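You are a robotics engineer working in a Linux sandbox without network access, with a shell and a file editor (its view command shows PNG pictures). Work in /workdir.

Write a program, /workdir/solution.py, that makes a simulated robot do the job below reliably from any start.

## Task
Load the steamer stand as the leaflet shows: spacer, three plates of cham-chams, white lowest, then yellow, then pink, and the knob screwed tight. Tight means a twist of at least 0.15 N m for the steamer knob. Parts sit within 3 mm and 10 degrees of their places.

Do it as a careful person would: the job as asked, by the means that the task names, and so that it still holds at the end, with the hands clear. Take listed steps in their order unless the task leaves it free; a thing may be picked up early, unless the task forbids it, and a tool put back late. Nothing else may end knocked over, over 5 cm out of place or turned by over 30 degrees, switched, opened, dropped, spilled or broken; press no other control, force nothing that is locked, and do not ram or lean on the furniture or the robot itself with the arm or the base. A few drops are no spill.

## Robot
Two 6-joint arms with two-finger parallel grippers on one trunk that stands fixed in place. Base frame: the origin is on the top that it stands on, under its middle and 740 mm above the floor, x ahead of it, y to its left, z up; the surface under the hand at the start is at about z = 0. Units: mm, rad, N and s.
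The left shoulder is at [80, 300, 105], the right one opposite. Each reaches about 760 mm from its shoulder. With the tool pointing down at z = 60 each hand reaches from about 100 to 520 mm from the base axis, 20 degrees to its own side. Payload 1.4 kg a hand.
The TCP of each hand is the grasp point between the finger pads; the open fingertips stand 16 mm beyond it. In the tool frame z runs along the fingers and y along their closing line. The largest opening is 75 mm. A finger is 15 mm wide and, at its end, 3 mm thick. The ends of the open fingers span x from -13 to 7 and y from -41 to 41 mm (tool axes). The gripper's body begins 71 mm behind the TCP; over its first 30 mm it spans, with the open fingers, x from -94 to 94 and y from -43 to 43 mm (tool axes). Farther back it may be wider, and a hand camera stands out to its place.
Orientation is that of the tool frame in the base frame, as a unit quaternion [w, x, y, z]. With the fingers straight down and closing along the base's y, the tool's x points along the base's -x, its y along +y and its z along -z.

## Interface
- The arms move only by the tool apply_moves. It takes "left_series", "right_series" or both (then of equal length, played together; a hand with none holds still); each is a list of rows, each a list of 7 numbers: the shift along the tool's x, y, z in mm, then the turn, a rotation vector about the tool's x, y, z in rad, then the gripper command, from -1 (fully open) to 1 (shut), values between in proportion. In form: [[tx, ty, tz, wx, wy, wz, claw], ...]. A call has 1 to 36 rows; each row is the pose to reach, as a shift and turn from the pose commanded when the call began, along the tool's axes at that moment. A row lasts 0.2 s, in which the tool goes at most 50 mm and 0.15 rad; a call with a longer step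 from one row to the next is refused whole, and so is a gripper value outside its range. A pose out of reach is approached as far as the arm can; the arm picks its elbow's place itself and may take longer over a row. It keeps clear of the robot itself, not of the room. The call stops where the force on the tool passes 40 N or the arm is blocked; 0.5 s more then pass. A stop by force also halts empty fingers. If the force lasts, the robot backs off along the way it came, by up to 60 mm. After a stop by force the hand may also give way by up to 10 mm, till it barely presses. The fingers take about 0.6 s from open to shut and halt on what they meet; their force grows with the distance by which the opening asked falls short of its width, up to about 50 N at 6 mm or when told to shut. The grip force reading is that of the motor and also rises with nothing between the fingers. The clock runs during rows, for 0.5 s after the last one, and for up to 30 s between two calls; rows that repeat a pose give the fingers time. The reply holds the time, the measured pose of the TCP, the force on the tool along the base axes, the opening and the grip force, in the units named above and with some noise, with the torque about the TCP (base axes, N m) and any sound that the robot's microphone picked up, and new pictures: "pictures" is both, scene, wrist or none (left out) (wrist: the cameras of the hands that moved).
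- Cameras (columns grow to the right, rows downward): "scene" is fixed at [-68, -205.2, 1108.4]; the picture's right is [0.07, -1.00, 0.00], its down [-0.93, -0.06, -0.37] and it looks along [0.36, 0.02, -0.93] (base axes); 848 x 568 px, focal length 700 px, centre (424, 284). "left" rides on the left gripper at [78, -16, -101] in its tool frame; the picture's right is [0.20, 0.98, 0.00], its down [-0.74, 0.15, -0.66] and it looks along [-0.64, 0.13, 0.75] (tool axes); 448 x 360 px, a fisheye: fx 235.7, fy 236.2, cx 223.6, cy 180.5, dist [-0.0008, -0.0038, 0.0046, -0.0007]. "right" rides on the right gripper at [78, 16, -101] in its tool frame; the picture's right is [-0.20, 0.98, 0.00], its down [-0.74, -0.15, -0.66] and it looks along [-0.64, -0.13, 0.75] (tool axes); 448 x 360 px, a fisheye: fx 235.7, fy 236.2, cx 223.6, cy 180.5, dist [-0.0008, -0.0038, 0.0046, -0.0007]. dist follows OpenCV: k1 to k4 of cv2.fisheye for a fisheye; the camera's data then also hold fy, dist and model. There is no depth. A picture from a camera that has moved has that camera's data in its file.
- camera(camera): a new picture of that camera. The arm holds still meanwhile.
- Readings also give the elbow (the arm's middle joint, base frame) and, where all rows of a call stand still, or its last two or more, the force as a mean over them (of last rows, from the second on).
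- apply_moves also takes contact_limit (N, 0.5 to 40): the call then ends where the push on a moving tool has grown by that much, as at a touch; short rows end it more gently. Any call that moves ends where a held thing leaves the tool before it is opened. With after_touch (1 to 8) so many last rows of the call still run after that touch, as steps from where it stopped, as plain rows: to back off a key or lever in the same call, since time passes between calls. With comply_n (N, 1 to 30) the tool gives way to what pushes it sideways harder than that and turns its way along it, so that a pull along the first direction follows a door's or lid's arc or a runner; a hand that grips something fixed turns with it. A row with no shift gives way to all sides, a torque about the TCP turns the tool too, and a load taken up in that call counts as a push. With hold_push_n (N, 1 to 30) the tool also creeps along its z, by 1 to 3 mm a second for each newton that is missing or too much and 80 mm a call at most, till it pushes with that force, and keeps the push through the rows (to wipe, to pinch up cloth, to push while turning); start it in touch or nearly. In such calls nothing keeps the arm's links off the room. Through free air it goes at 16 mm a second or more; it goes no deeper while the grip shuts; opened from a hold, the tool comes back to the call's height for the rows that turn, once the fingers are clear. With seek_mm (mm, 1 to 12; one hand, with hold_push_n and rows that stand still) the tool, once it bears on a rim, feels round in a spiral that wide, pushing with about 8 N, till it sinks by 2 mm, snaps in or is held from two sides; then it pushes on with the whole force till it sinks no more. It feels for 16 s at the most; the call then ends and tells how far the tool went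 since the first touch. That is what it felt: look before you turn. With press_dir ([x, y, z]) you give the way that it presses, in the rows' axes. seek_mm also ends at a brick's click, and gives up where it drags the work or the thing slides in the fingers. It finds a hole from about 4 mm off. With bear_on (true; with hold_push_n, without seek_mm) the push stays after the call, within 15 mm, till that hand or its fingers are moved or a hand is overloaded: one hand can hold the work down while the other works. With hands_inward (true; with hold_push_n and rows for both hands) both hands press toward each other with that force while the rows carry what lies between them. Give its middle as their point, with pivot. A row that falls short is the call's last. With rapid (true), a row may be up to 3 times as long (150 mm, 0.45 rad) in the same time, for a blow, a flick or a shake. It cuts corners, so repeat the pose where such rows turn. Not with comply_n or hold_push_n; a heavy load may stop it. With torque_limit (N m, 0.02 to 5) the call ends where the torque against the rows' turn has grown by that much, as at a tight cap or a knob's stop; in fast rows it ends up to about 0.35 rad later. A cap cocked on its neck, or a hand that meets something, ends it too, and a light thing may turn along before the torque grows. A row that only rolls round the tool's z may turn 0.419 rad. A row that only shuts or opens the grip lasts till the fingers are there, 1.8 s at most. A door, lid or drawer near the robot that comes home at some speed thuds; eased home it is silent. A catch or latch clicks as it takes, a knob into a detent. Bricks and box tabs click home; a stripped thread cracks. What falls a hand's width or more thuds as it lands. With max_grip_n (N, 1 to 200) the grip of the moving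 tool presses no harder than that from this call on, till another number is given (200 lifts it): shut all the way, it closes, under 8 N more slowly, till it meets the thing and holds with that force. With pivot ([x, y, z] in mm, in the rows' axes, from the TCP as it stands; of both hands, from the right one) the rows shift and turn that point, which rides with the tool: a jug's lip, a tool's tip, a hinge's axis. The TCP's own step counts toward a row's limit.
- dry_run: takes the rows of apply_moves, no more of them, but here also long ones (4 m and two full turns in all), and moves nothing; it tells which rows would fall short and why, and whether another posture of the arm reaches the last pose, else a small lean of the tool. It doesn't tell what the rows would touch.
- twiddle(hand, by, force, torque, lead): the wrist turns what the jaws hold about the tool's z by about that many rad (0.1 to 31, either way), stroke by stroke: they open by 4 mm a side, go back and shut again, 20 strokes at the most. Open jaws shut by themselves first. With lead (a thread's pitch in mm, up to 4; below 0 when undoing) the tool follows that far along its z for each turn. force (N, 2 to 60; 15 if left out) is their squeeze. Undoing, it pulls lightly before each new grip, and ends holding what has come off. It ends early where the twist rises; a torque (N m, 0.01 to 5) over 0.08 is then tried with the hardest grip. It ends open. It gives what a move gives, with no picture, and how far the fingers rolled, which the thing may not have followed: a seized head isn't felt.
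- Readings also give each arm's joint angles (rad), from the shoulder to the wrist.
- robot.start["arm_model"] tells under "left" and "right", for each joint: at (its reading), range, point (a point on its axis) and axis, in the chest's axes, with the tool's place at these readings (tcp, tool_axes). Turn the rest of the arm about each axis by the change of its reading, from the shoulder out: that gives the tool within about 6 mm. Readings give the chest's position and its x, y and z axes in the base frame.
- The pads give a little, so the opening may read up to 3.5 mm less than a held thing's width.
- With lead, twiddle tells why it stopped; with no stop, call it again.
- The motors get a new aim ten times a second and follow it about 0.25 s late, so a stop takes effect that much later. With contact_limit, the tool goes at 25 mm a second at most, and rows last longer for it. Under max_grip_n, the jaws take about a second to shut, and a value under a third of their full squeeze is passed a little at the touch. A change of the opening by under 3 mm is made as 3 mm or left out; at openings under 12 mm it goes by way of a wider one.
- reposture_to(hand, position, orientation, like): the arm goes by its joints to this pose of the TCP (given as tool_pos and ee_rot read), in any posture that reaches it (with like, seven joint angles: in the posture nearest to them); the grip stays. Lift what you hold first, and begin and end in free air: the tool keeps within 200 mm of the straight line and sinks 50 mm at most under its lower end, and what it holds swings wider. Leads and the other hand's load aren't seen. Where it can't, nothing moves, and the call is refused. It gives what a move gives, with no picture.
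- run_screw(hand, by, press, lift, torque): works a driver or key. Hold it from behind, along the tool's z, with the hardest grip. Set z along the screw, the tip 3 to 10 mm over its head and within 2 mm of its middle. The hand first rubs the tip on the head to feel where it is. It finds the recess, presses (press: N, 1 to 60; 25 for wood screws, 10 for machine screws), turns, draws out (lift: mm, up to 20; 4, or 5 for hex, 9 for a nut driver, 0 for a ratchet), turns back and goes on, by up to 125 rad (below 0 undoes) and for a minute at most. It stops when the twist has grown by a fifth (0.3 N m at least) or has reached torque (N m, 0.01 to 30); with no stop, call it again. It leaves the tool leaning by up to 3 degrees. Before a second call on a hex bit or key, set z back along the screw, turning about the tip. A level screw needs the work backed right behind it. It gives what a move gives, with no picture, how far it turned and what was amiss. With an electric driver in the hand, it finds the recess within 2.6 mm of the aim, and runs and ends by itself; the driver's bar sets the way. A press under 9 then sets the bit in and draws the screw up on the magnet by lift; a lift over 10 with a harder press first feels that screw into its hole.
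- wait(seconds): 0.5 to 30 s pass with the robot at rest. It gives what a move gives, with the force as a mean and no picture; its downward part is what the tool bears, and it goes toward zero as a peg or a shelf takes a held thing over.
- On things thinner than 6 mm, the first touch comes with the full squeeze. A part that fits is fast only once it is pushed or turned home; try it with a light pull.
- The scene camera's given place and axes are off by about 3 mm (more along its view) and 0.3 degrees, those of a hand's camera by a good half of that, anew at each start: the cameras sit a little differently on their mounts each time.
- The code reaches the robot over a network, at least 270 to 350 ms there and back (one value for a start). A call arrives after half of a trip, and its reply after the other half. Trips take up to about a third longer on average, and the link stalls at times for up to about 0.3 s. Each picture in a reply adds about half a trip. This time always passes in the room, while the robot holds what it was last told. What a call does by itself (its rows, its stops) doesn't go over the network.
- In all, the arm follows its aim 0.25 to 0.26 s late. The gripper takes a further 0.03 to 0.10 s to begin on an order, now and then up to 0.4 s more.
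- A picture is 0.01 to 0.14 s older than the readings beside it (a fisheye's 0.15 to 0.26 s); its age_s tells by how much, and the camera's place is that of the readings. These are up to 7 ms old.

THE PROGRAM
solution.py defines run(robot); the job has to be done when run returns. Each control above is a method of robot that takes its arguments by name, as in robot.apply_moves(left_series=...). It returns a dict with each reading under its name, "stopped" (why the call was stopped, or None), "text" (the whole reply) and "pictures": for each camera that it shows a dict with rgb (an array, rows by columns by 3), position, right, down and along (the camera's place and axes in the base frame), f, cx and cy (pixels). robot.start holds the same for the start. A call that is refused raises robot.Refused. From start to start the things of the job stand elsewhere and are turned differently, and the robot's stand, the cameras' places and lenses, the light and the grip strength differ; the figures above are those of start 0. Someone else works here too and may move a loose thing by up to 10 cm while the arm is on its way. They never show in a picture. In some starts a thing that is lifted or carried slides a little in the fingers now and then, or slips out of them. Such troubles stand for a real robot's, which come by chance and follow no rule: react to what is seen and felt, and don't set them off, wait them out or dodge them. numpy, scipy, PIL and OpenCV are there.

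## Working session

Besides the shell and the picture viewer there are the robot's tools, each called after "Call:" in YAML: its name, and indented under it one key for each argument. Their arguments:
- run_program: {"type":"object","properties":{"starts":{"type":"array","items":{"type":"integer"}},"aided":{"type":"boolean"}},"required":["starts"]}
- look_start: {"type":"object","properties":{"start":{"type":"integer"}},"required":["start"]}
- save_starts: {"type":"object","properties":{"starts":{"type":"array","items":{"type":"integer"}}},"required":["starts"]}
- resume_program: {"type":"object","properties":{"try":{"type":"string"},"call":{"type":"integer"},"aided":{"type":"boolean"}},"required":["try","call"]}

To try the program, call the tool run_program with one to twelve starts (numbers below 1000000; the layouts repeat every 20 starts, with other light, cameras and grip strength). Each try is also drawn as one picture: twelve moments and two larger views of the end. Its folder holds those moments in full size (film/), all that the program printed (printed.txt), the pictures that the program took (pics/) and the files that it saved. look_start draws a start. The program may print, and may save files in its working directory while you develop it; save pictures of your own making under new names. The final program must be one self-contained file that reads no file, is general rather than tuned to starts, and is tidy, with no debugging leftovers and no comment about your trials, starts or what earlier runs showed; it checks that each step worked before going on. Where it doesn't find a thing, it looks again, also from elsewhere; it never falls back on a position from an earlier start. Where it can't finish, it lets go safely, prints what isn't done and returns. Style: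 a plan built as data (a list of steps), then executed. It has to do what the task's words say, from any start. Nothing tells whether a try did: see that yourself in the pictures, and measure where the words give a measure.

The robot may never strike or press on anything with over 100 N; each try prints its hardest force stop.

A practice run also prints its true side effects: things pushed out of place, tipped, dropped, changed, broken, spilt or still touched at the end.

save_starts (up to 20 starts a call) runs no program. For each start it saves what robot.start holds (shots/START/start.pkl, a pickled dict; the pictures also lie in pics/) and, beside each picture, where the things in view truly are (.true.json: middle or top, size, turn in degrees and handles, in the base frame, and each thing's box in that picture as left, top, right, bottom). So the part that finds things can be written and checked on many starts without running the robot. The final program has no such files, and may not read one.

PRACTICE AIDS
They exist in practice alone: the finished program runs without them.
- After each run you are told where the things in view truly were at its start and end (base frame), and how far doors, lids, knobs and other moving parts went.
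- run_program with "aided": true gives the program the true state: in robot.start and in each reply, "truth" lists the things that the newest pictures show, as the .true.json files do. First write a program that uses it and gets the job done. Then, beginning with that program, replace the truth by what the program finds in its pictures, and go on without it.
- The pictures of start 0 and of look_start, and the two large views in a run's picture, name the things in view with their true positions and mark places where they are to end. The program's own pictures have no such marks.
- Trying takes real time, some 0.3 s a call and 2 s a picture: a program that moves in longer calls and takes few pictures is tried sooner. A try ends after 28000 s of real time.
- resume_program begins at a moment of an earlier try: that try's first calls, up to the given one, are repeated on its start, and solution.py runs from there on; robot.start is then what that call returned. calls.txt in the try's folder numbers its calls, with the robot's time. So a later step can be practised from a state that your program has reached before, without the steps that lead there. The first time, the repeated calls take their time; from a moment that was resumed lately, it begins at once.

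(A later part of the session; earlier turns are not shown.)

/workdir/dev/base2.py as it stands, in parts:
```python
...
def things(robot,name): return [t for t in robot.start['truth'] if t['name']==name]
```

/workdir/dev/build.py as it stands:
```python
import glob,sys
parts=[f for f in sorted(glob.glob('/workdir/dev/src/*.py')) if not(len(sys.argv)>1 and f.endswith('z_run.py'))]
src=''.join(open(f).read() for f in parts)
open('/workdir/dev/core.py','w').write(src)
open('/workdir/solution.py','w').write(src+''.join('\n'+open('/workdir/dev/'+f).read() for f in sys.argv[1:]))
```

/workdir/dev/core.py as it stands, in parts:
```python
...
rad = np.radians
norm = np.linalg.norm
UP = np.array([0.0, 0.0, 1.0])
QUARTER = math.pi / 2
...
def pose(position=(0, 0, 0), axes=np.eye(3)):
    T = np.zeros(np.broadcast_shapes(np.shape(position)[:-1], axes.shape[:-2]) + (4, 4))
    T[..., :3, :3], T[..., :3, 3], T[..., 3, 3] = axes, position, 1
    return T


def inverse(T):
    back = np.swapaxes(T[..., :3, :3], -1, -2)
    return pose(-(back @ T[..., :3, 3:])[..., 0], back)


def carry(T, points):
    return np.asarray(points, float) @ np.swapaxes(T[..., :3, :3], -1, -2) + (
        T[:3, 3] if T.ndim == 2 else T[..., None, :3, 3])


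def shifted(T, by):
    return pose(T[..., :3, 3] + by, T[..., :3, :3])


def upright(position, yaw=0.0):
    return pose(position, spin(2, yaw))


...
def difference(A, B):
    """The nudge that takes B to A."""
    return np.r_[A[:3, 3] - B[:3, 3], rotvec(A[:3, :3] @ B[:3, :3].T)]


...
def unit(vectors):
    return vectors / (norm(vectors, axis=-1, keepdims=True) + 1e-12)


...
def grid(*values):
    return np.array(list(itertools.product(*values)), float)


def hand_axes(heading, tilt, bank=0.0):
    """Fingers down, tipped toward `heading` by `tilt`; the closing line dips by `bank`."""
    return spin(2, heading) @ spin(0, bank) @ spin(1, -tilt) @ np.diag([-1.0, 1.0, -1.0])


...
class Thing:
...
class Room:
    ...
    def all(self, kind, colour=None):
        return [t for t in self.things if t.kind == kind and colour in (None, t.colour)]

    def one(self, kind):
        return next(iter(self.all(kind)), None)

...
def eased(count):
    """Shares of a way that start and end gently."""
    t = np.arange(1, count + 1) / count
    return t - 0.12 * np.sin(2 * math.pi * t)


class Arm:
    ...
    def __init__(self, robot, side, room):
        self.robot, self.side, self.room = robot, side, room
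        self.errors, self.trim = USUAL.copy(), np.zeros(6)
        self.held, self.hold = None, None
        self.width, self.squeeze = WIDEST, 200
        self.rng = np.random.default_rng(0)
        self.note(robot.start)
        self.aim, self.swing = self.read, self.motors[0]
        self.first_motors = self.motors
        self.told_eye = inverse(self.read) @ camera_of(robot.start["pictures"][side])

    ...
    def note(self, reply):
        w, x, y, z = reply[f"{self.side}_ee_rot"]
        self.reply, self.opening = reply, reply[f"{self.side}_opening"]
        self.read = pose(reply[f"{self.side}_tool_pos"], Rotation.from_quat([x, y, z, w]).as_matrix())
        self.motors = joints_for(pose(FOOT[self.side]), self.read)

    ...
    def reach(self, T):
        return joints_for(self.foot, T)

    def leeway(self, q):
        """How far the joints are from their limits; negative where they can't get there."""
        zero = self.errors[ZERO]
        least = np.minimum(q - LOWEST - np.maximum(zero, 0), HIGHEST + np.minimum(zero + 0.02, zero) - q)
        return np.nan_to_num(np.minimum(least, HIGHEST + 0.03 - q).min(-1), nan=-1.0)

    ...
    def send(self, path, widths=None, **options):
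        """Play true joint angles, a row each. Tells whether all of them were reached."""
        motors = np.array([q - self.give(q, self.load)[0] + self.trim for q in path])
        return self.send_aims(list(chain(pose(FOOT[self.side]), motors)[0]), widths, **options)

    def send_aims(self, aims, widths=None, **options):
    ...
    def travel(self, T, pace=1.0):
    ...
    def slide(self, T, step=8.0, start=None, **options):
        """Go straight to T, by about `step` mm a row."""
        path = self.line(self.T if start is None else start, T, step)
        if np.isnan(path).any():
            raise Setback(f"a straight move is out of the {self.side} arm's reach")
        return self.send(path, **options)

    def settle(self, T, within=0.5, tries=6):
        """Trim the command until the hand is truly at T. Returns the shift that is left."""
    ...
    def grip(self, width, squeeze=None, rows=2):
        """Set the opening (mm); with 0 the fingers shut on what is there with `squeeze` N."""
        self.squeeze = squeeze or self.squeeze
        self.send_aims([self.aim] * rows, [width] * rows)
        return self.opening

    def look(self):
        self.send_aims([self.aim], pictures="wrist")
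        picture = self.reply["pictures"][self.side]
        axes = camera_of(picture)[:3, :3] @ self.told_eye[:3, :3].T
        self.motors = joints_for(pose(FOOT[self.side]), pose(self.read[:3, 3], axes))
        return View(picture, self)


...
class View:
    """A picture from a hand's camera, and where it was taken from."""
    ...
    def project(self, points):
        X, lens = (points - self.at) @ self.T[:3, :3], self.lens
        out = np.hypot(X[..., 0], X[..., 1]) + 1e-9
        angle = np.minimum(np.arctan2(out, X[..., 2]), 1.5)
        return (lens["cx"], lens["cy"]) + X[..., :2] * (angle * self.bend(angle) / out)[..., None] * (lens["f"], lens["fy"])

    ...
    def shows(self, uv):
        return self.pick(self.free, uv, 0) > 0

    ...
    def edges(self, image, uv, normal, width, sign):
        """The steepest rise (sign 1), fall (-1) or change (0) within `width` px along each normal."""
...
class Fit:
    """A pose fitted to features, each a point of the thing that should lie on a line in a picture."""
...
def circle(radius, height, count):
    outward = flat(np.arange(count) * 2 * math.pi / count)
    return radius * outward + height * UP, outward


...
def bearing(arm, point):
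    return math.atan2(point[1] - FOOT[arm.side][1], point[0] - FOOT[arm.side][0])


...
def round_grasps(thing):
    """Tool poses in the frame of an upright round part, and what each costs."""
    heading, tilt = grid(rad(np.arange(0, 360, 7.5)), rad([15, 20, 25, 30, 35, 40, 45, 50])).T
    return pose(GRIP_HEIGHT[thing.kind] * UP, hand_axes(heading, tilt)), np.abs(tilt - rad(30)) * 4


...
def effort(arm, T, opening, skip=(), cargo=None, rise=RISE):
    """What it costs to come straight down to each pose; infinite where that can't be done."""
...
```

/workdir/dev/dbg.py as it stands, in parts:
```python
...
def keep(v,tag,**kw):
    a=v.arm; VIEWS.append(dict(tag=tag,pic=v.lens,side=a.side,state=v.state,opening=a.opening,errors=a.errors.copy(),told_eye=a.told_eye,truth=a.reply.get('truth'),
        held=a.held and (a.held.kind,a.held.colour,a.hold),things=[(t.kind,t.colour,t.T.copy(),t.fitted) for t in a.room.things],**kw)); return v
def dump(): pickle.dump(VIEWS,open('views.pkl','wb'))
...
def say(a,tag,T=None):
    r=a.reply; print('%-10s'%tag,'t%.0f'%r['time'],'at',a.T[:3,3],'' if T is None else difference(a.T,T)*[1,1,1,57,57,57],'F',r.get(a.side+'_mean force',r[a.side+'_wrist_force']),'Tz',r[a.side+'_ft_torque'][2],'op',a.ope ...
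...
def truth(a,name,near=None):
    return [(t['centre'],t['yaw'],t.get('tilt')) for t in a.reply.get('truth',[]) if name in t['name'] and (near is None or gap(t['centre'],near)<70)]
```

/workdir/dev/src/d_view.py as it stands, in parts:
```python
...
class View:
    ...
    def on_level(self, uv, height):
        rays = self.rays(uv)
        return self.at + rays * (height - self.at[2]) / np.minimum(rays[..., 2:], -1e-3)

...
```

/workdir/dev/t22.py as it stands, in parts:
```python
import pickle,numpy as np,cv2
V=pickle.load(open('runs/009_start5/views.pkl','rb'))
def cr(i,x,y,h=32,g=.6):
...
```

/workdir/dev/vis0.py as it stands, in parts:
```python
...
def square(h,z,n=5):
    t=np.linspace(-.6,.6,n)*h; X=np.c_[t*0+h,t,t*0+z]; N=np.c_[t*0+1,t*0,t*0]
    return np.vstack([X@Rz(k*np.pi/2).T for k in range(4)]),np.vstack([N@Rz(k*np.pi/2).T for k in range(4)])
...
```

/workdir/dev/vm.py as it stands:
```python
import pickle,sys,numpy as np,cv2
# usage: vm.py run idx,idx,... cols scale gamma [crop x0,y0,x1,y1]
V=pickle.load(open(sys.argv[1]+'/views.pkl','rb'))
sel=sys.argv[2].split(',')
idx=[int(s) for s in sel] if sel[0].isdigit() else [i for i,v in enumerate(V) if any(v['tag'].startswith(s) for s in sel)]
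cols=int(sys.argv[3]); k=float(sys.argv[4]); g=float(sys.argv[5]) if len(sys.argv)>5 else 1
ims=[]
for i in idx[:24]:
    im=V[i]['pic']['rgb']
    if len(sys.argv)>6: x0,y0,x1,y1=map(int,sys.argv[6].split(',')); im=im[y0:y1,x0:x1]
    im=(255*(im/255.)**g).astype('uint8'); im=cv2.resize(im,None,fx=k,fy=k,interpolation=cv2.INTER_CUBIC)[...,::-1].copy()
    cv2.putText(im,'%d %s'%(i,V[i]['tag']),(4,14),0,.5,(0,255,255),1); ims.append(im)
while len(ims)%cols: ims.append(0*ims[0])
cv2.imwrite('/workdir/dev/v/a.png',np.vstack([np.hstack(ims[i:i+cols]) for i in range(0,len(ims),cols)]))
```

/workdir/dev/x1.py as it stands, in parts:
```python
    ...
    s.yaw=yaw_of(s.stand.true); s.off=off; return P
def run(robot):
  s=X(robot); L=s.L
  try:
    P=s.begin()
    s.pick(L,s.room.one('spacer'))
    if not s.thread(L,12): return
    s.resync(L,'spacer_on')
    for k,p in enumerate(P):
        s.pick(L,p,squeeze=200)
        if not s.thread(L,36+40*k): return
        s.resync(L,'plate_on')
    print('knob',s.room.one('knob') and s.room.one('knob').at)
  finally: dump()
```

View /workdir/dev/v/a.png

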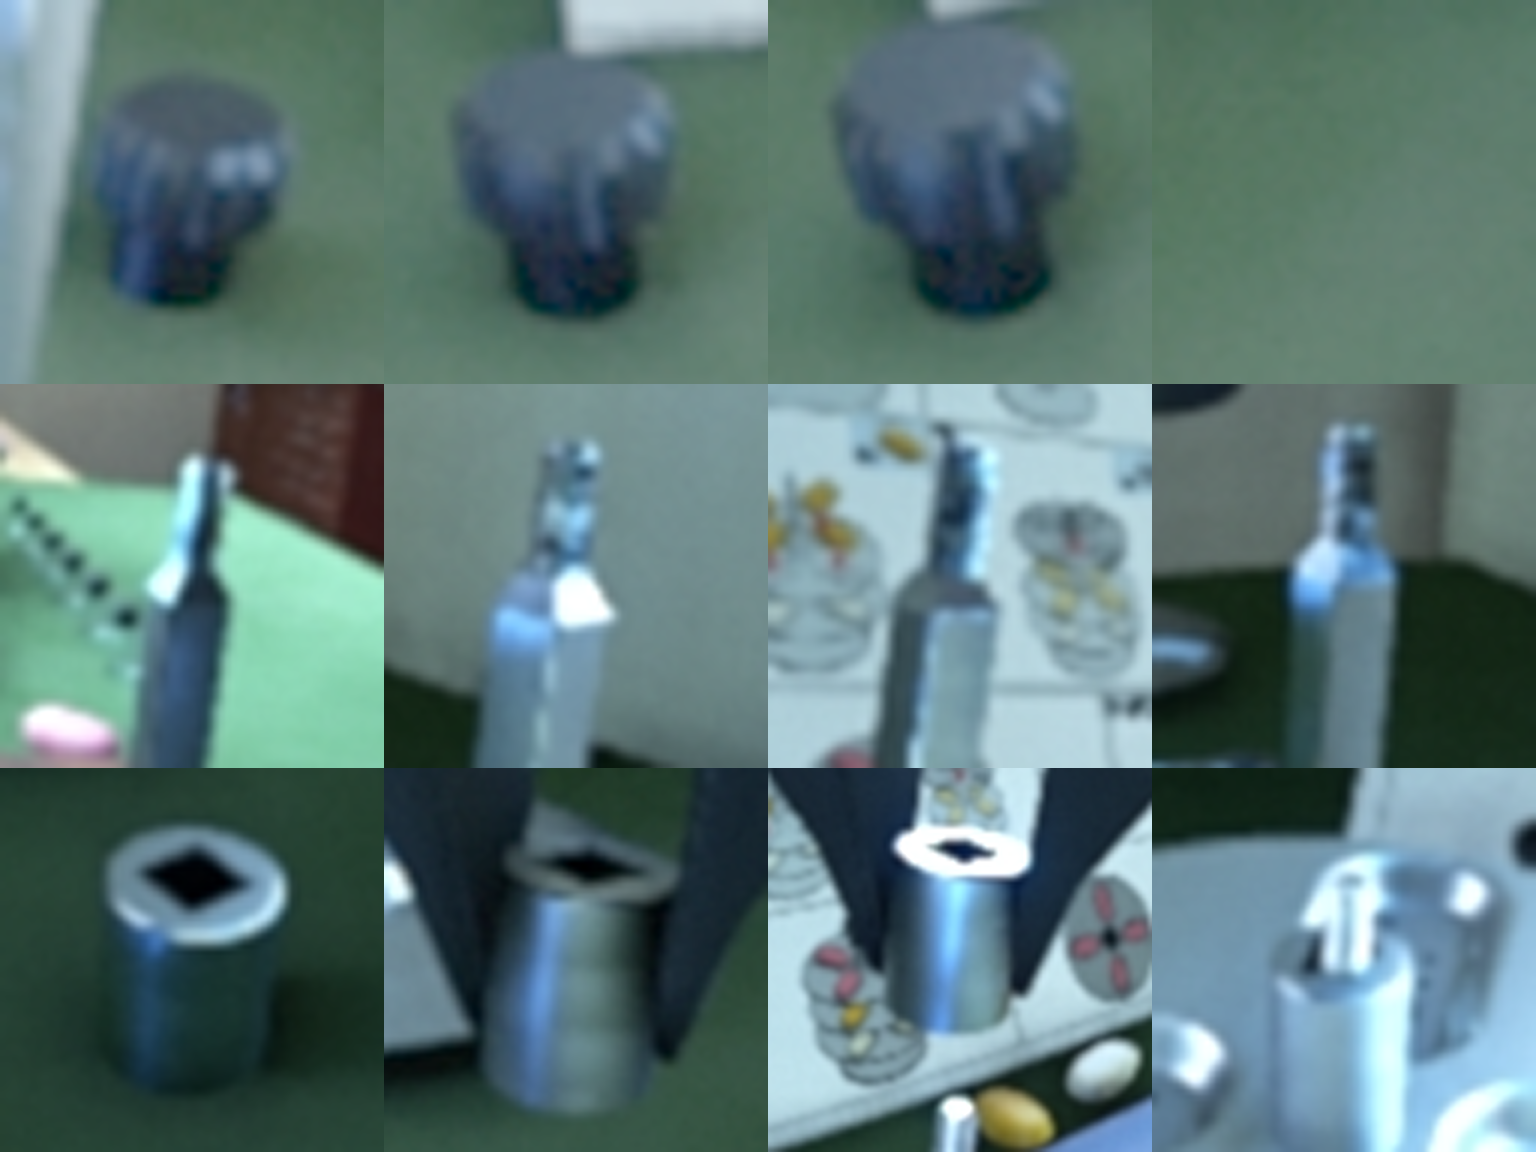

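```bash
cd /workdir/dev; cat > off.py <<'E'
# offline helpers: rebuild views from a views.pkl
exec(open('/workdir/dev/core.py').read()); exec(open('/workdir/dev/dbg.py').read())
class FakeArm(Arm):
    def __init__(s,r,errors=None):
        s.side=r['side']; s.errors=(r['errors'] if errors is None else errors).copy(); s.told_eye=r['told_eye']; s.opening=r['opening']; s._state=r['state']; s.held=None
    @property
    def state(s): return s._state
def load(run,final=True):
    V=pickle.load(open('/workdir/runs/%s/views.pkl'%run,'rb')); E={r['side']:r['errors'] for r in V}; out=[]
    for r in V:
        v=View(r['pic'],FakeArm(r,E[r['side']] if final else None) if r['side'] else None); v.rec=r; v.tag=r['tag']; out.append(v)
    return out
def crop(v,uv,h=32,k=6,g=.8,marks=(),label=''):
    x,y=np.round(uv).astype(int); im=cv2.copyMakeBorder(v.lens['rgb'],h+200,h+200,h+200,h+200,0)[y+200:y+200+2*h,x+200:x+200+2*h]
    im=cv2.resize((255*(im/255.)**g).astype('uint8'),None,fx=k,fy=k,interpolation=cv2.INTER_CUBIC)[...,::-1].copy()
    for P,c in marks:
        for p in P: cv2.circle(im,tuple(np.round((p-(x-h,y-h)+.5)*k*8).astype(int)),10,c,-1,cv2.LINE_AA,3)
    im=im[::-1,::-1].copy(); cv2.putText(im,label,(3,14),0,.45,(0,255,255),1); return im
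def sheet(ims,cols,name='a'):
    ims=[cv2.resize(i,ims[0].shape[1::-1]) for i in ims]
    while len(ims)%cols: ims.append(0*ims[0])
    cv2.imwrite('/workdir/dev/v/%s.png'%name,np.vstack([np.hstack(ims[i:i+cols]) for i in range(0,len(ims),cols)]))
E
cat > t23.py <<'E'
exec(open('/workdir/dev/off.py').read())
V=load('009_start5')
def outline(view, T, cloud, count):
    uv = view.project(carry(T, cloud))
    ring = cv2.convexHull(uv.astype("float32"), returnPoints=False)[:, 0]
    ring = np.r_[ring, ring[0]]
    run = np.r_[0, np.cumsum(norm(np.diff(uv[ring], axis=0), axis=1))]
    at = (np.arange(count) + .5) * run[-1] / count
    X = np.column_stack([np.interp(at, run, c) for c in cloud[ring].T])
    along = np.diff(uv[ring], axis=0)[np.searchsorted(run, at) - 1]
    return X, view.project(carry(T, X)), unit(along[:, ::-1] * (1, -1))
def cloud(a,b,c,p,q):
    u,w=grid(np.linspace(-QUARTER,QUARTER,33),np.arange(32)*math.pi/16).T
    d=np.c_[np.sin(u),np.cos(u)*np.cos(w),np.cos(u)*np.sin(w)]
    r=(np.abs(d[:,0])**p+(np.abs(d[:,1])**q+np.abs(d[:,2])**q)**(p/q))**(1/p)
    return d/r[:,None]*(a,b,c)
def feats(C):
    def f(view,T,width):
        X,uv,n=outline(view,T,C,48); found,s=view.edges(view.soft[...,0],uv,n,width,-1); k=s>4
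        return {'o':(X[k],n[k],found[k],1)}
    return f
ch=[Thing('sweet',T,c) for k,c,T,_ in V[-1].rec['things'] if k=='sweet']
jobs=[]
for t in ch:
    vs=[v for v in V if norm(v.at-t.at)<260 and v.shows(outline(v,t.T,cloud(25,14,12,2,2),30)[1]).all() and not v.rec['held'] and V.index(v)<22]
    if len(vs)>=2: jobs.append((t,vs))
def total(p,show=False):
    C=cloud(*p); tot=[]; ims=[]
    for t,vs in jobs:
        for v in vs:
            f=Fit(t.T,feats(C),[v],(4,2,1.5),[4,4,.3,.02,.02,.2],swell=.5)
            X,n,uv,_=feats(C)(v,f.T,1.5)['o']; m=((v.project(carry(f.T,X))-uv)*n).sum(1)+f.swell; tot+=list(np.minimum(m**2,.5))
            if show: ims.append(crop(v,v.project(f.at),40,4,marks=[(v.project(carry(f.T,X)),(0,0,255)),(uv,(255,255,0))],label='%d sw%.2f %s'%(V.index(v),f.swell,(difference(f.T,t.T)*[1,1,1,0,0,57])[[0,1,5]].round(1))))
    if show: sheet(ims[:24],6)
    return np.mean(tot)**.5
for p in [(23,12,10,2,2),(23,12,10,2.3,2),(23,12,10,2.6,2),(23,12,10,3,2),(23,12,10,2.6,2.4),(23,12,10,2.3,2.3),(23,12,10,2.6,2.8)]: print(p,total(p))
total((23,12,10,2.5,2.2),True)
E
python3 t23.py
```

```text
(23, 12, 10, 2, 2) nan
(23, 12, 10, 2.3, 2) nan
(23, 12, 10, 2.6, 2) nan
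(23, 12, 10, 3, 2) nan
(23, 12, 10, 2.6, 2.4) nan
(23, 12, 10, 2.3, 2.3) nan
(23, 12, 10, 2.6, 2.8) nan
numpy/_core/fromnumeric.py:3860: RuntimeWarning: Mean of empty slice.
  return _methods._mean(a, axis=axis, dtype=dtype,
numpy/_core/_methods.py:144: RuntimeWarning: invalid value encountered in scalar divide
  ret = ret.dtype.type(ret / rcount)
Traceback (most recent call last):
  File "/workdir/dev/t23.py", line 37, in <module>
    total((23,12,10,2.5,2.2),True)
    ~~~~~^^^^^^^^^^^^^^^^^^^^^^^^^
  File "/workdir/dev/t23.py", line 34, in total
    if show: sheet(ims[:24],6)
             ~~~~~^^^^^^^^^^^^
  File "<string>", line 22, in sheet
ValueError: need at least one array to concatenate
```

View /workdir/dev/v/a.png

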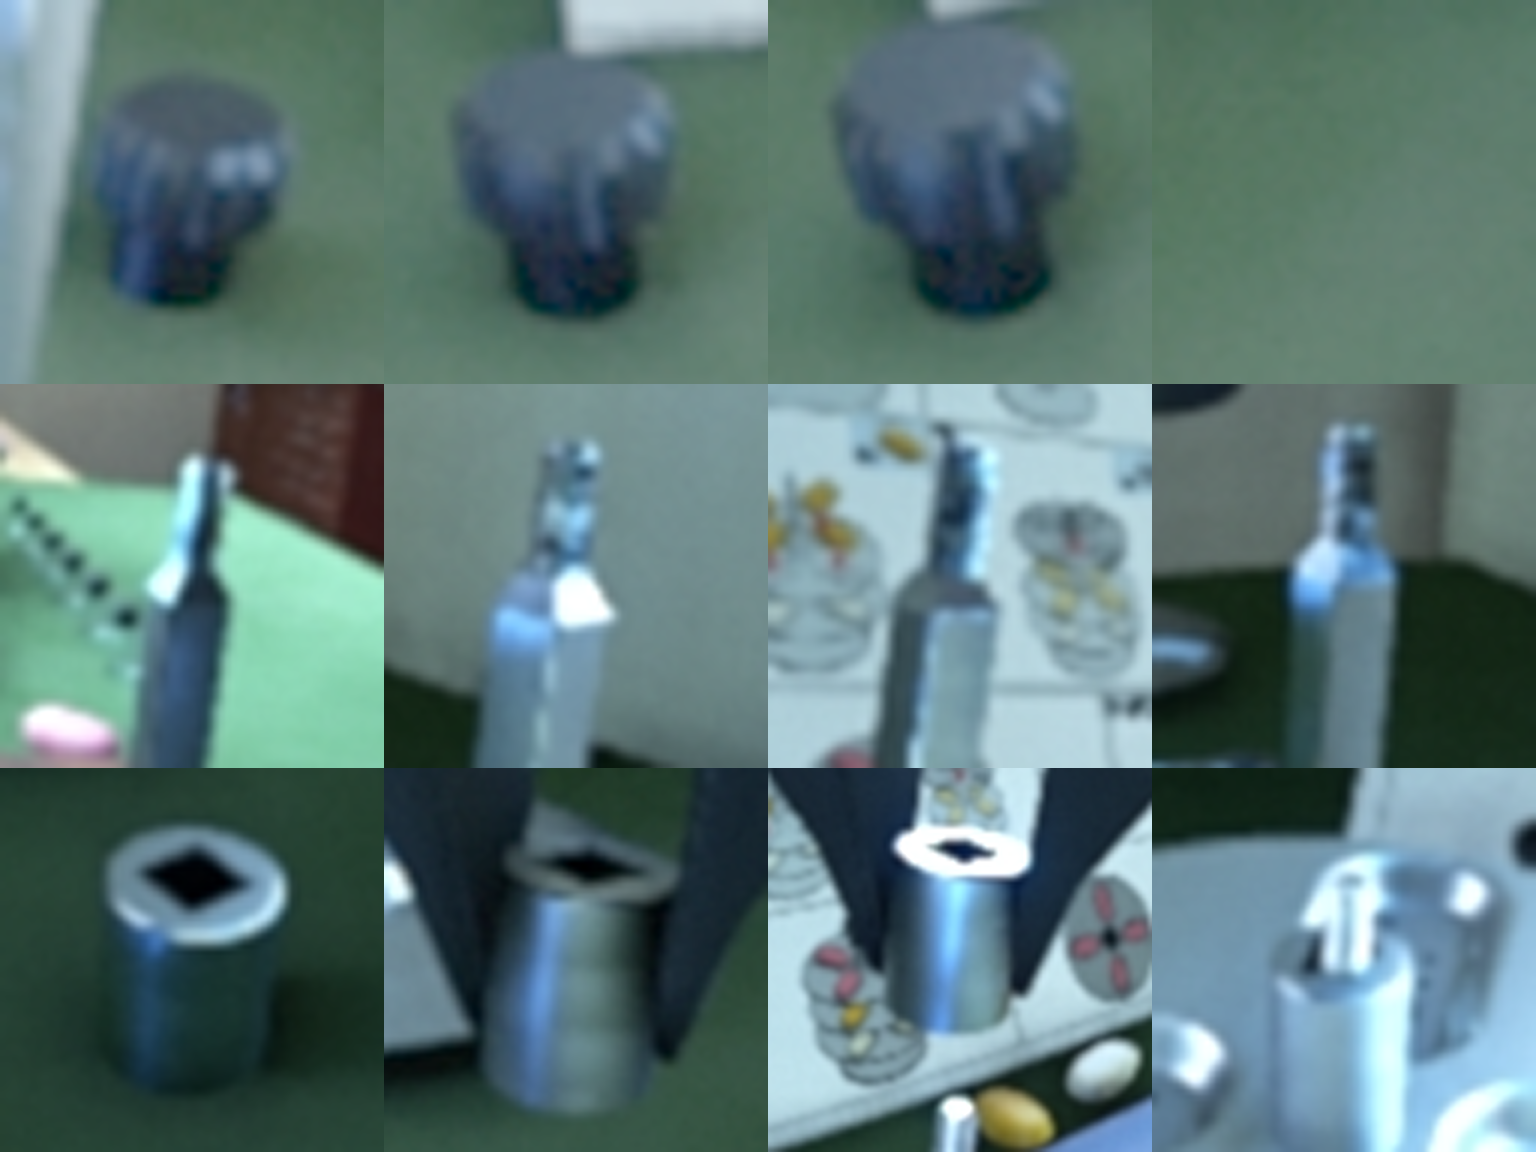

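```bash
cd /workdir/dev; sed -i 's/norm(v.at-t.at)<260/norm(v.at-t.at)<310/; s/if len(vs)>=2/if vs/; s/ and not v.rec\[.held.\] and V.index(v)<22/ and V.index(v)<17/' t23.py; python3 t23.py
```

```text
(23, 12, 10, 2, 2) 0.25218577654555774
(23, 12, 10, 2.3, 2) 0.23403751521194782
(23, 12, 10, 2.6, 2) 0.2254790541665235
(23, 12, 10, 3, 2) 0.3046600799662087
(23, 12, 10, 2.6, 2.4) 0.2088754392538665
(23, 12, 10, 2.3, 2.3) 0.23545523044122965
(23, 12, 10, 2.6, 2.8) 0.24667926666958415
```

View /workdir/dev/v/a.png

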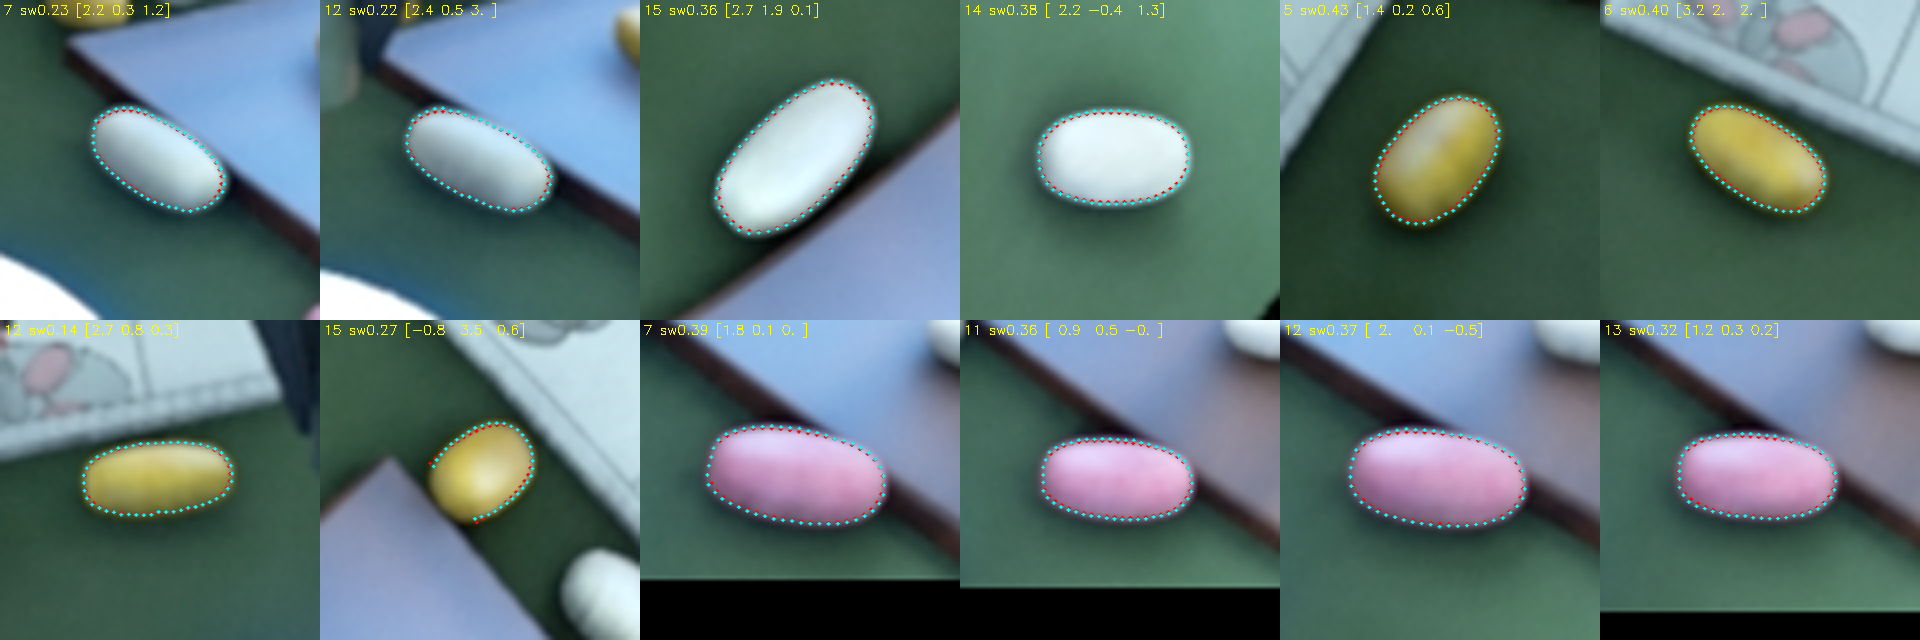

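```bash
cd /workdir/dev; cat >> src/d_view.py <<'E'


def outline(view, T, cloud, count):
    """Points on the silhouette of a convex cloud: in its own frame, as pixels, and the normals there."""
    uv = view.project(carry(T, cloud))
    ring = cv2.convexHull(uv.astype("float32"), returnPoints=False)[:, 0]
    ring = np.r_[ring, ring[0]]
    sides = np.diff(uv[ring], axis=0)
    run = np.r_[0, np.cumsum(norm(sides, axis=1))]
    at = (np.arange(count) + 0.5) * run[-1] / count
    X = np.column_stack([np.interp(at, run, values) for values in cloud[ring].T])
    return X, view.project(carry(T, X)), unit(sides[np.searchsorted(run, at) - 1, ::-1] * (1, -1))
E
cat > t24.py <<'E'
exec(open('/workdir/dev/off.py').read())
V=load('009_start5')
def turned(*rings): return np.vstack([circle(r,h,36)[0] for r,h in rings])
def kf(P):
    head,neck=turned((P[0],P[1]),(P[0],P[2]),(P[3],32)),turned((P[4],0),(P[4],P[1]))
    def f(view,T,width):
        out={}
        for name,a,b,n in (('head',head,neck,40),('neck',neck,head,24)):
            X,uv,nn=outline(view,T,a,n); _,uv2,n2=outline(view,T,b,40)
            found,s=view.edges(view.green,uv,nn,width,1); k=(s>.02)&(((uv[:,None]-uv2)*n2).sum(2).max(1)>1)
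            out[name]=(X[k],nn[k],found[k],1)
        return out
    return f
p=V[6].on_level(np.array([200.,90]),16); T=upright([*p[:2],0]); vs=[V[i] for i in (6,7,10,11,12,13,14,15)]
def tot(P,show=False):
    f=Fit(T,kf(P),vs,(5,3,2,2),[9,9,2,.01,.01,.01]); ms=[]; ims=[]
    for v in vs:
        g=Fit(f.T,kf(P),[v],(2,2),[2,2,2,.01,.01,.01]); F=kf(P)(v,g.T,2); X,n,uv=(np.vstack([F[k][i] for k in F]) for i in range(3))
        ms+=list(((v.project(carry(g.T,X))-uv)*n).sum(1)+g.swell)
        if show: ims.append(crop(v,v.project(f.at+16*UP),24,8,.5,marks=[(v.project(carry(g.T,X)),(0,0,255)),(uv,(255,255,0))],label='%.2f %s'%(g.swell,(g.at-f.at).round(1))))
    if show: sheet(ims,4); print(f.at,f.met)
    return np.minimum(np.square(ms),.7).mean()**.5
for P in [(16,14,29,14,10),(16,12,29,14,10),(16,16,29,14,10),(16,14,29,14,9),(16,14,29,14,11),(16,14,30,14,10),(16,14,29,13,10),(15.5,14,29,14,10)]: print(P,tot(P))
tot((16,14,29,14,10),True)
E
python3 build.py dbg.py x1.py; python3 t24.py
```

```text
(16, 14, 29, 14, 10) 0.41774377169575166
(16, 12, 29, 14, 10) 0.43588576927628464
(16, 16, 29, 14, 10) 0.40639601716761486
(16, 14, 29, 14, 9) 0.417410014789893
(16, 14, 29, 14, 11) 0.45362914430588935
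(16, 14, 30, 14, 10) 0.4157216557102404
(16, 14, 29, 13, 10) 0.38963221982098384
(15.5, 14, 29, 14, 10) 0.4899163258702005
[476.13 130.92   2.3 ] {'head': 148, 'neck': 47}
```

View /workdir/dev/v/a.png

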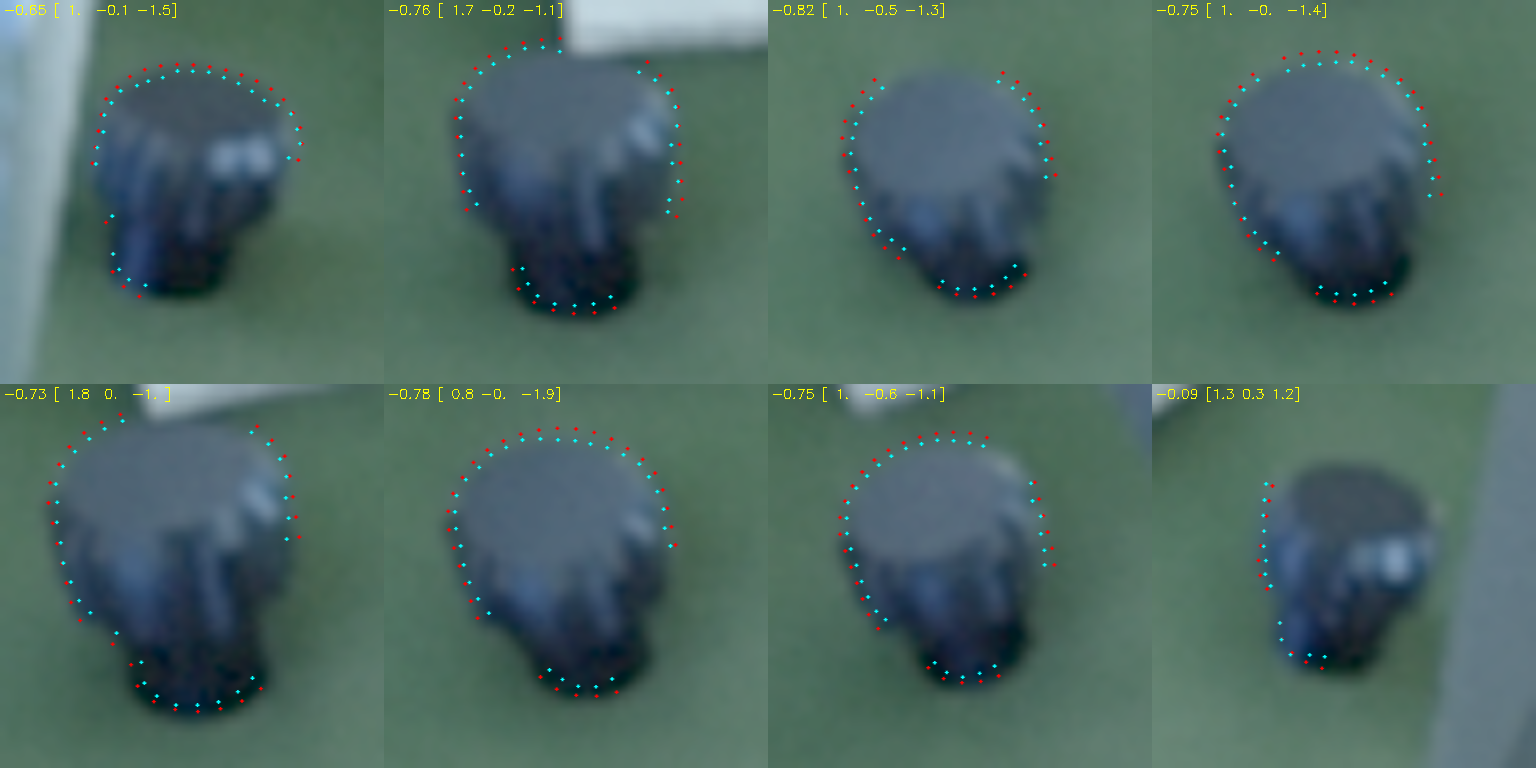

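```bash
cd /workdir/dev; python3 - <<'E'
s=open('x1.py').read()
open('x0.py','w').write(s[:s.index('def run(robot)')])
E
cat > x2.py <<'E'
def restore(robot,run,start,idx=-1):
    rec=pickle.load(open('/workdir/runs/%s/views.pkl'%run,'rb'))[idx]; S=pickle.load(open('/workdir/shots/%d/start.pkl'%start,'rb'))
    class Rb: pass
    r=Rb(); r.start=dict(S); r.start['truth']=[dict(name='steamer stand',centre=[359,69,84],yaw=-86)]
    s=X(r); s.robot=robot
    for a in (s.L,s.R): a.robot=robot; a.note(robot.start); a.aim=a.read; a.swing=a.motors[0]
    s.L.errors=rec['errors'].copy(); s.room.things=[]
    for k,c,T,f in rec['things']: t=Thing(k,T,c); t.fitted=f; s.room.things.append(t)
    s.stand=s.room.one('stand'); return s
def stroke(a,axis,tilt,h0,h1,z,**kw):
    n=int(abs(h1-h0)/.11)+2
    return a.send(a.reach(pose([*axis[:2],z],hand_axes(h0+(h1-h0)*eased(n),tilt))),**kw)
def run(robot):
  s=restore(robot,'009_start5',5); L=s.L; room=s.room
  try:
    L.send_aims([L.aim]); k=Thing('knob',upright([477,131,0])); room.things.append(k)
    tilt=rad(30); b=bearing(L,k.at); T=pose(k.at+29*UP,hand_axes(b+rad(20),tilt)); print(effort(L,T[None],48,[k]))
    L.grip(50); L.travel(shifted(T,45*UP)); keep(L.look(),'pre_knob'); L.slide(shifted(T,8*UP)); L.settle(shifted(T,8*UP),1); L.slide(T,4); L.settle(T,1); keep(L.look(),'at_knob')
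    L.grip(0,30,6); say(L,'grip',T); L.held,L.hold=k,inverse(L.T)@k.T; L.slide(shifted(T,45*UP)); keep(L.look(),'held_knob')
    ax=s.stand.at; b=bearing(L,ax); H=rad(55); at=lambda z,h=H:pose([*ax[:2],z],hand_axes(b+h,tilt))
    print([round(L.leeway(L.reach(at(195,rad(h)))),2) for h in range(-70,71,10)])
    L.travel(at(225)); keep(L.look(),'over_knob'); L.slide(at(201),4); L.settle(at(201),.4); keep(L.look(),'tip_knob'); say(L,'over',at(201)); z0=201
    for z in (197,193,189,185):
        L.slide(at(z),2,start=at(z0)); z0=z; say(L,'z%d'%z,at(z))
    keep(L.look(),'on_knob'); z=L.T[2,3]; L.held=None
    for i in range(8):
        ok=stroke(L,ax,tilt,b+H,b-H,z-4,torque_limit=.3); say(L,'stroke%d'%i,at(z,-H)); 
        if i in(0,7): keep(L.look(),'turned')
        z=L.T[2,3]; L.send(L.reach(at(z,-H))[None]); L.grip(46,200,2); stroke(L,ax,tilt,b-H,b+H,z); say(L,' back',at(z))
        if i in(0,7): keep(L.look(),'open'); print(truth(L,'knob'),truth(L,'stand'))
        L.settle(at(z),1,2); L.grip(0,30,5)
  finally: dump()
E
python3 build.py dbg.py x0.py x2.py
```

```text
(no output)
```

Call:
resume_program:
  try: "runs/009_start5"
  call: 147
  aided: true

```text
start 5: the program ran to its end; ended at 532 s after 94 calls; force stops 0; side effects: none; picture: runs/010_start5/film.png
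truly, at the start (base frame, mm): steamer stand middle [359.0, 69.0, 84.0], turned -86.0 degrees; spacer sleeve middle [338.0, 192.0, 12.0], turned -127.0 degrees; steamer plate middle [229.0, 271.0, 20.0], turned -91.0 degrees; white cham-cham middle [406.0, -46.0, 10.0], turned 8.0 degrees; white cham-cham middle [171.0, 13.0, 10.0], turned 32.0 degrees; white cham-cham middle [300.0, -134.0, 22.0], turned -139.0 degrees; white cham-cham middle [510.0, -155.0, 10.0], turned 104.0 degrees; steamer plate middle [471.0, 510.0, 20.0], turned 52.0 degrees; yellow cham-cham middle [406.0, -145.0, 22.0], turned -19.0 degrees; yellow cham-cham middle [495.0, -241.0, 10.0], turned 93.0 degrees; yellow cham-cham middle [496.0, 38.0, 10.0], turned -105.0 degrees; yellow cham-cham middle [502.0, -89.0, 12.0], turned -12.0 degrees; steamer plate middle [453.0, 276.0, 20.0], turned -89.0 degrees; pink cham-cham middle [310.0, -44.0, 10.0], turned 39.0 degrees; pink cham-cham middle [220.0, -236.0, 10.0], turned 62.0 degrees; pink cham-cham middle [195.0, -105.0, 10.0], turned -90.0 degrees
truly, at the end (base frame, mm): steamer stand middle [451.0, 22.0, 89.0], turned -30.0 degrees; spacer sleeve middle [414.0, -18.0, 62.0], turned -84.0 degrees; steamer plate middle [433.0, 3.0, 77.0], turned -28.0 degrees; white cham-cham middle [406.0, -46.0, 10.0], turned 8.0 degrees; white cham-cham middle [171.0, 13.0, 10.0], turned 32.0 degrees; white cham-cham middle [300.0, -134.0, 22.0], turned -139.0 degrees; white cham-cham middle [510.0, -155.0, 10.0], turned 104.0 degrees; steamer plate middle [483.0, 56.0, 111.0], turned -30.0 degrees; yellow cham-cham middle [406.0, -145.0, 22.0], turned -19.0 degrees; yellow cham-cham middle [495.0, -241.0, 10.0], turned 93.0 degrees; yellow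 cham-cham middle [502.0, -89.0, 12.0], turned -12.0 degrees; steamer plate middle [458.0, 30.0, 94.0], turned -32.0 degrees; pink cham-cham middle [310.0, -44.0, 10.0], turned 39.0 degrees; pink cham-cham middle [220.0, -236.0, 10.0], turned 62.0 degrees; pink cham-cham middle [195.0, -105.0, 10.0], turned -90.0 degrees; pink cham-cham middle [283.0, -325.0, 10.0], turned 128.0 degrees
9  66.8  182.44] [ 0.65 -0.79 -6.56  1.27  1.13  0.11] F [0.8, -1.7, 0.6] Tz -0.01 op 0.0 4.6 stops so far: 5
z185       t376 at [360.09  66.71 179.11] [ 0.45 -0.87 -5.89  1.16  1.12  0.03] F [0.7, -1.5, 1.3] Tz 0.01 op 0.0 5.1 stops so far: 5
stroke0    t382 at [360.62  68.97 169.32] [ 0.98  1.38 -9.75  1.06 -0.68  0.68] F [-2.1, 0.2, -0.5] Tz 0.04 op 0.0 5.3 stops so far: 5
 back      t392 at [359.45  70.15 162.86] [-0.19  2.57 -6.72  0.73  0.69  0.16] F [-0.6, 2.4, -1.8] Tz -0.05 op 45.7 0.0 stops so far: 5
[] [([448.0, 24.0, 89.0], -26.0, 64)]
stroke1    t404 at [359.55  65.66 164.38] [-0.09 -1.92 -5.2   0.38 -1.13  0.17] F [-1.5, 0.3, -1.5] Tz 0.01 op 0.0 17.2 stops so far: 5
 back      t412 at [359.76  66.54 162.01] [ 0.12 -1.05 -2.38  0.41  0.4  -0.18] F [-0.8, 1.7, -2.1] Tz -0.03 op 45.6 0.1 stops so far: 5
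stroke2    t423 at [360.59  66.05 157.28] [ 0.95 -1.53 -7.1   0.31 -1.13  0.29] F [-1.6, 0.8, -1.5] Tz 0.04 op 0.0 19.6 stops so far: 5
 back      t431 at [359.83  67.59 153.54] [ 0.19  0.   -3.74  0.43  0.37  0.19] F [-2.8, 5.4, -3.8] Tz -0.08 op 45.7 0.0 stops so far: 5
stroke3    t442 at [359.61  67.13 150.71] [-0.03 -0.45 -6.57  0.52 -1.02 -0.3 ] F [-2.6, 1.2, -1.8] Tz 0.03 op 0.0 16.4 stops so far: 5
 back      t451 at [359.48  68.45 147.04] [-0.16  0.87 -3.68  0.48  0.42 -0.05] F [-2.6, 3.4, -2.1] Tz -0.01 op 45.6 0.1 stops so far: 5
stroke4    t461 at [360.49  65.7  145.06] [ 0.85 -1.88 -5.65  0.18 -1.03 -0.37] F [-2.8, 0.7, -1.6] Tz 0.05 op 0.0 19.2 stops so far: 5
 back      t469 at [359.39  66.79 143.24] [-0.25 -0.79 -1.82  0.32  0.13 -0.1 ] F [-0.4, 2.0, -1.3] Tz -0.03 op 45.8 0.0 stops so far: 5
stroke5    t480 at [360.52  67.33 139.36] [ 0.88 -0.25 -5.7   0.3  -0.93  0.35] F [-1.3, 0.7, -0.3] Tz 0.03 op 0.0 13.3 stops so far: 5
 back      t488 at [360.17  68.3  136.06] [ 0.53  0.72 -3.3   0.43  0.53  0.07] F [-0.9, 1.0, -1.5] Tz -0.03 op 45.6 0.1 stops so far: 5
stroke6    t500 at [359.33  66.75 132.32] [-0.31 -0.83 -7.04  0.56 -1.03  0.5 ] F [-1.8, 1.0, -0.9] Tz 0.02 op 0.0 18.9 stops so far: 5
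 back      t508 at [358.53  67.65 129.08] [-1.11  0.07 -3.24  0.22  0.21  0.24] F [-1.0, 1.8, -1.0] Tz -0.06 op 45.8 0.0 stops so far: 5
stroke7    t518 at [360.34  65.87 127.73] [ 0.7  -1.71 -4.59  0.27 -1.08 -0.14] F [2.6, -2.5, 0.5] Tz 0.04 op 0.0 7.1 stops so far: 5
 back      t527 at [360.18  67.87 126.75] [ 0.54  0.28 -0.94  0.12  0.37 -0.02] F [0.5, -0.1, 0.8] Tz -0.03 op 45.8 0.1 stops so far: 5
[] [([451.0, 22.0, 89.0], -30.0, 64)]
```

```bash
cd /workdir; head -12 runs/010_start5/printed.txt | cut -c1-330; python3 dev/vm.py runs/010_start5 0,1,2,3,4,5 3 1.2 .7
```

```text
[inf]
grip       t344 at [470.48 133.6   16.8 ] [ -6.52   2.6  -12.2    1.92   0.74  -0.98] F [1.27, 3.3, 7.76] Tz 0.02 op 0.0 5.2 stops so far: 5
[np.float64(0.02), np.float64(0.14), np.float64(0.25), np.float64(0.33), np.float64(0.4), np.float64(0.45), np.float64(0.48), np.float64(0.48), np.float64(0.47), np.float64(0.43), np.float64(0.38), np.float64(0.3), np.float64(0.21), np.float64(0.1), np.float64(-0.03)]
over       t370 at [360.18  66.41 194.31] [ 0.54 -1.17 -6.69  0.94  0.94  0.  ] F [-1.14, 1.31, -1.22] Tz 0.0 op 0.0 5.3 stops so far: 5
z197       t371 at [360.43  66.25 189.9 ] [ 0.79 -1.33 -7.1   1.16  1.12 -0.01] F [0.3, -1.5, 0.7] Tz -0.03 op 0.0 5.6 stops so far: 5
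z193       t373 at [359.8   67.18 186.4 ] [ 0.16 -0.4  -6.6   1.36  1.26  0.16] F [0.9, -1.1, 1.6] Tz 0.0 op 0.0 5.3 stops so far: 5
z189       t374 at [360.29  66.8  182.44] [ 0.65 -0.79 -6.56  1.27  1.13  0.11] F [0.8, -1.7, 0.6] Tz -0.01 op 0.0 4.6 stops so far: 5
z185       t376 at [360.09  66.71 179.11] [ 0.45 -0.87 -5.89  1.16  1.12  0.03] F [0.7, -1.5, 1.3] Tz 0.01 op 0.0 5.1 stops so far: 5
stroke0    t382 at [360.62  68.97 169.32] [ 0.98  1.38 -9.75  1.06 -0.68  0.68] F [-2.1, 0.2, -0.5] Tz 0.04 op 0.0 5.3 stops so far: 5
 back      t392 at [359.45  70.15 162.86] [-0.19  2.57 -6.72  0.73  0.69  0.16] F [-0.6, 2.4, -1.8] Tz -0.05 op 45.7 0.0 stops so far: 5
[] [([448.0, 24.0, 89.0], -26.0, 64)]
stroke1    t404 at [359.55  65.66 164.38] [-0.09 -1.92 -5.2   0.38 -1.13  0.17] F [-1.5, 0.3, -1.5] Tz 0.01 op 0.0 17.2 stops so far: 5
```

View /workdir/dev/v/a.png

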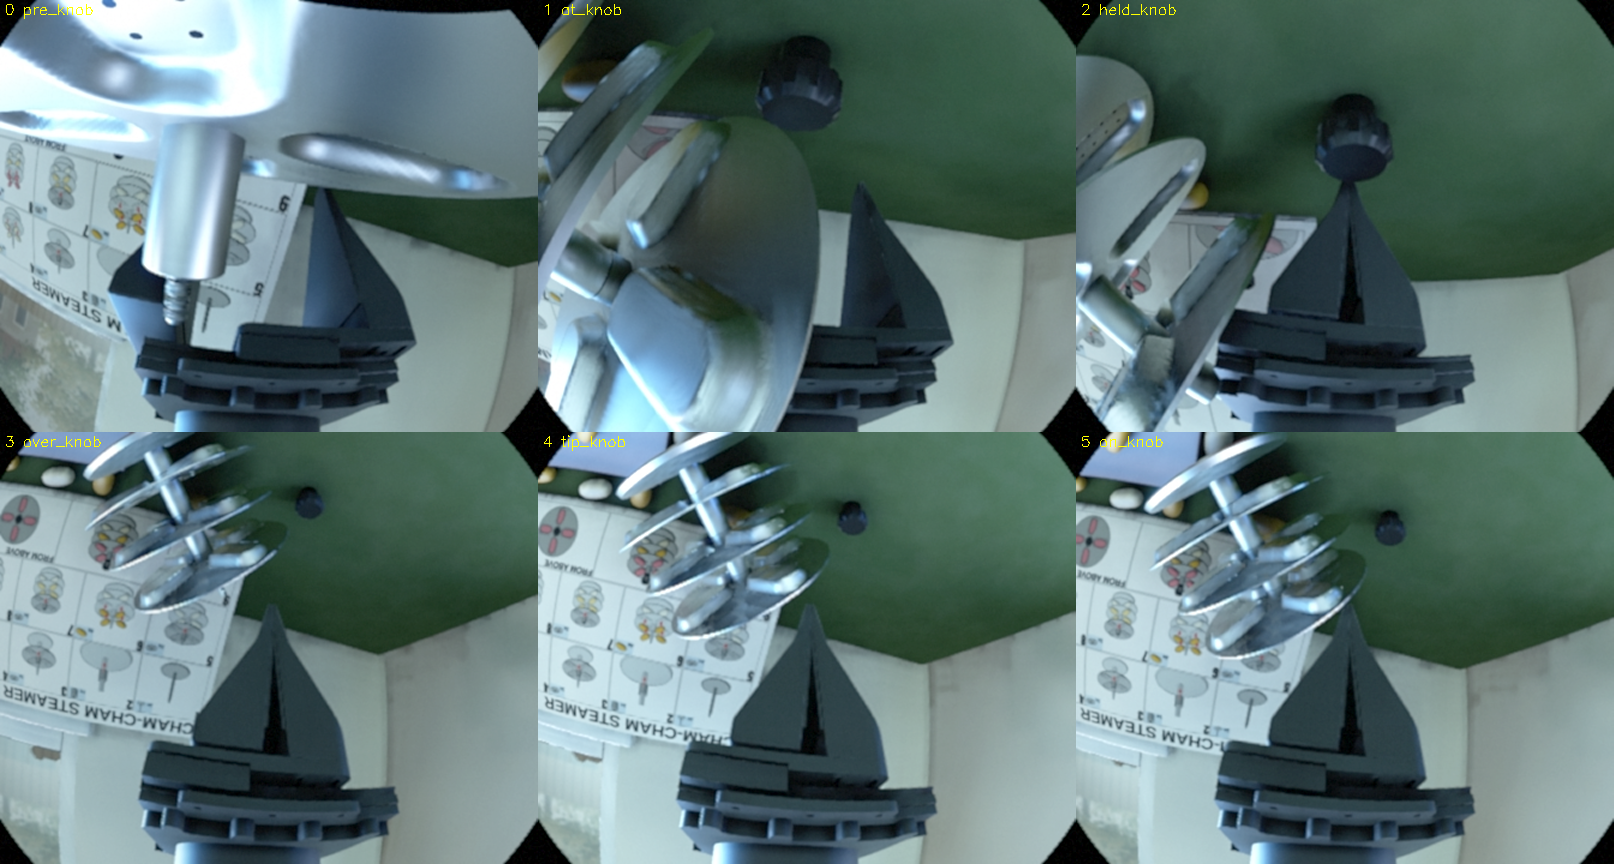

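```bash
cd /workdir/dev; python3 - <<'E'
s=open('x2.py').read()
s=s.replace("""tilt=rad(30); b=bearing(L,k.at); T=pose(k.at+29*UP,hand_axes(b+rad(20),tilt)); print(effort(L,T[None],48,[k]))""",
"""say(L,'before'); r=robot.reposture_to(hand='left',position=L.reply['left_tool_pos'],orientation=L.reply['left_ee_rot']); L.aim=L.read; L.note(r); say(L,'repost'); print(difference(L.read,L.aim)*[1,1,1,57,57,57])
    tilt=rad(30); G,c=round_grasps(k); c=c+effort(L,k.T@G,50,[k])+20*np.abs(np.arccos(-G[:,2,2])-tilt); T=k.T@G[c.argmin()]; tilt=np.arccos(-T[2,2]); print(c.min(),tilt); assert np.isfinite(c.min())""")
s=s.replace("say(L,'grip',T);","say(L,'grip',T); assert L.opening>20;")
s=s.replace("for i in range(8):","for i in range(10):").replace("in(0,7)","in(0,9)")
open('x2.py','w').write(s)
E
python3 build.py dbg.py x0.py x2.py
```

```text
(no output)
```

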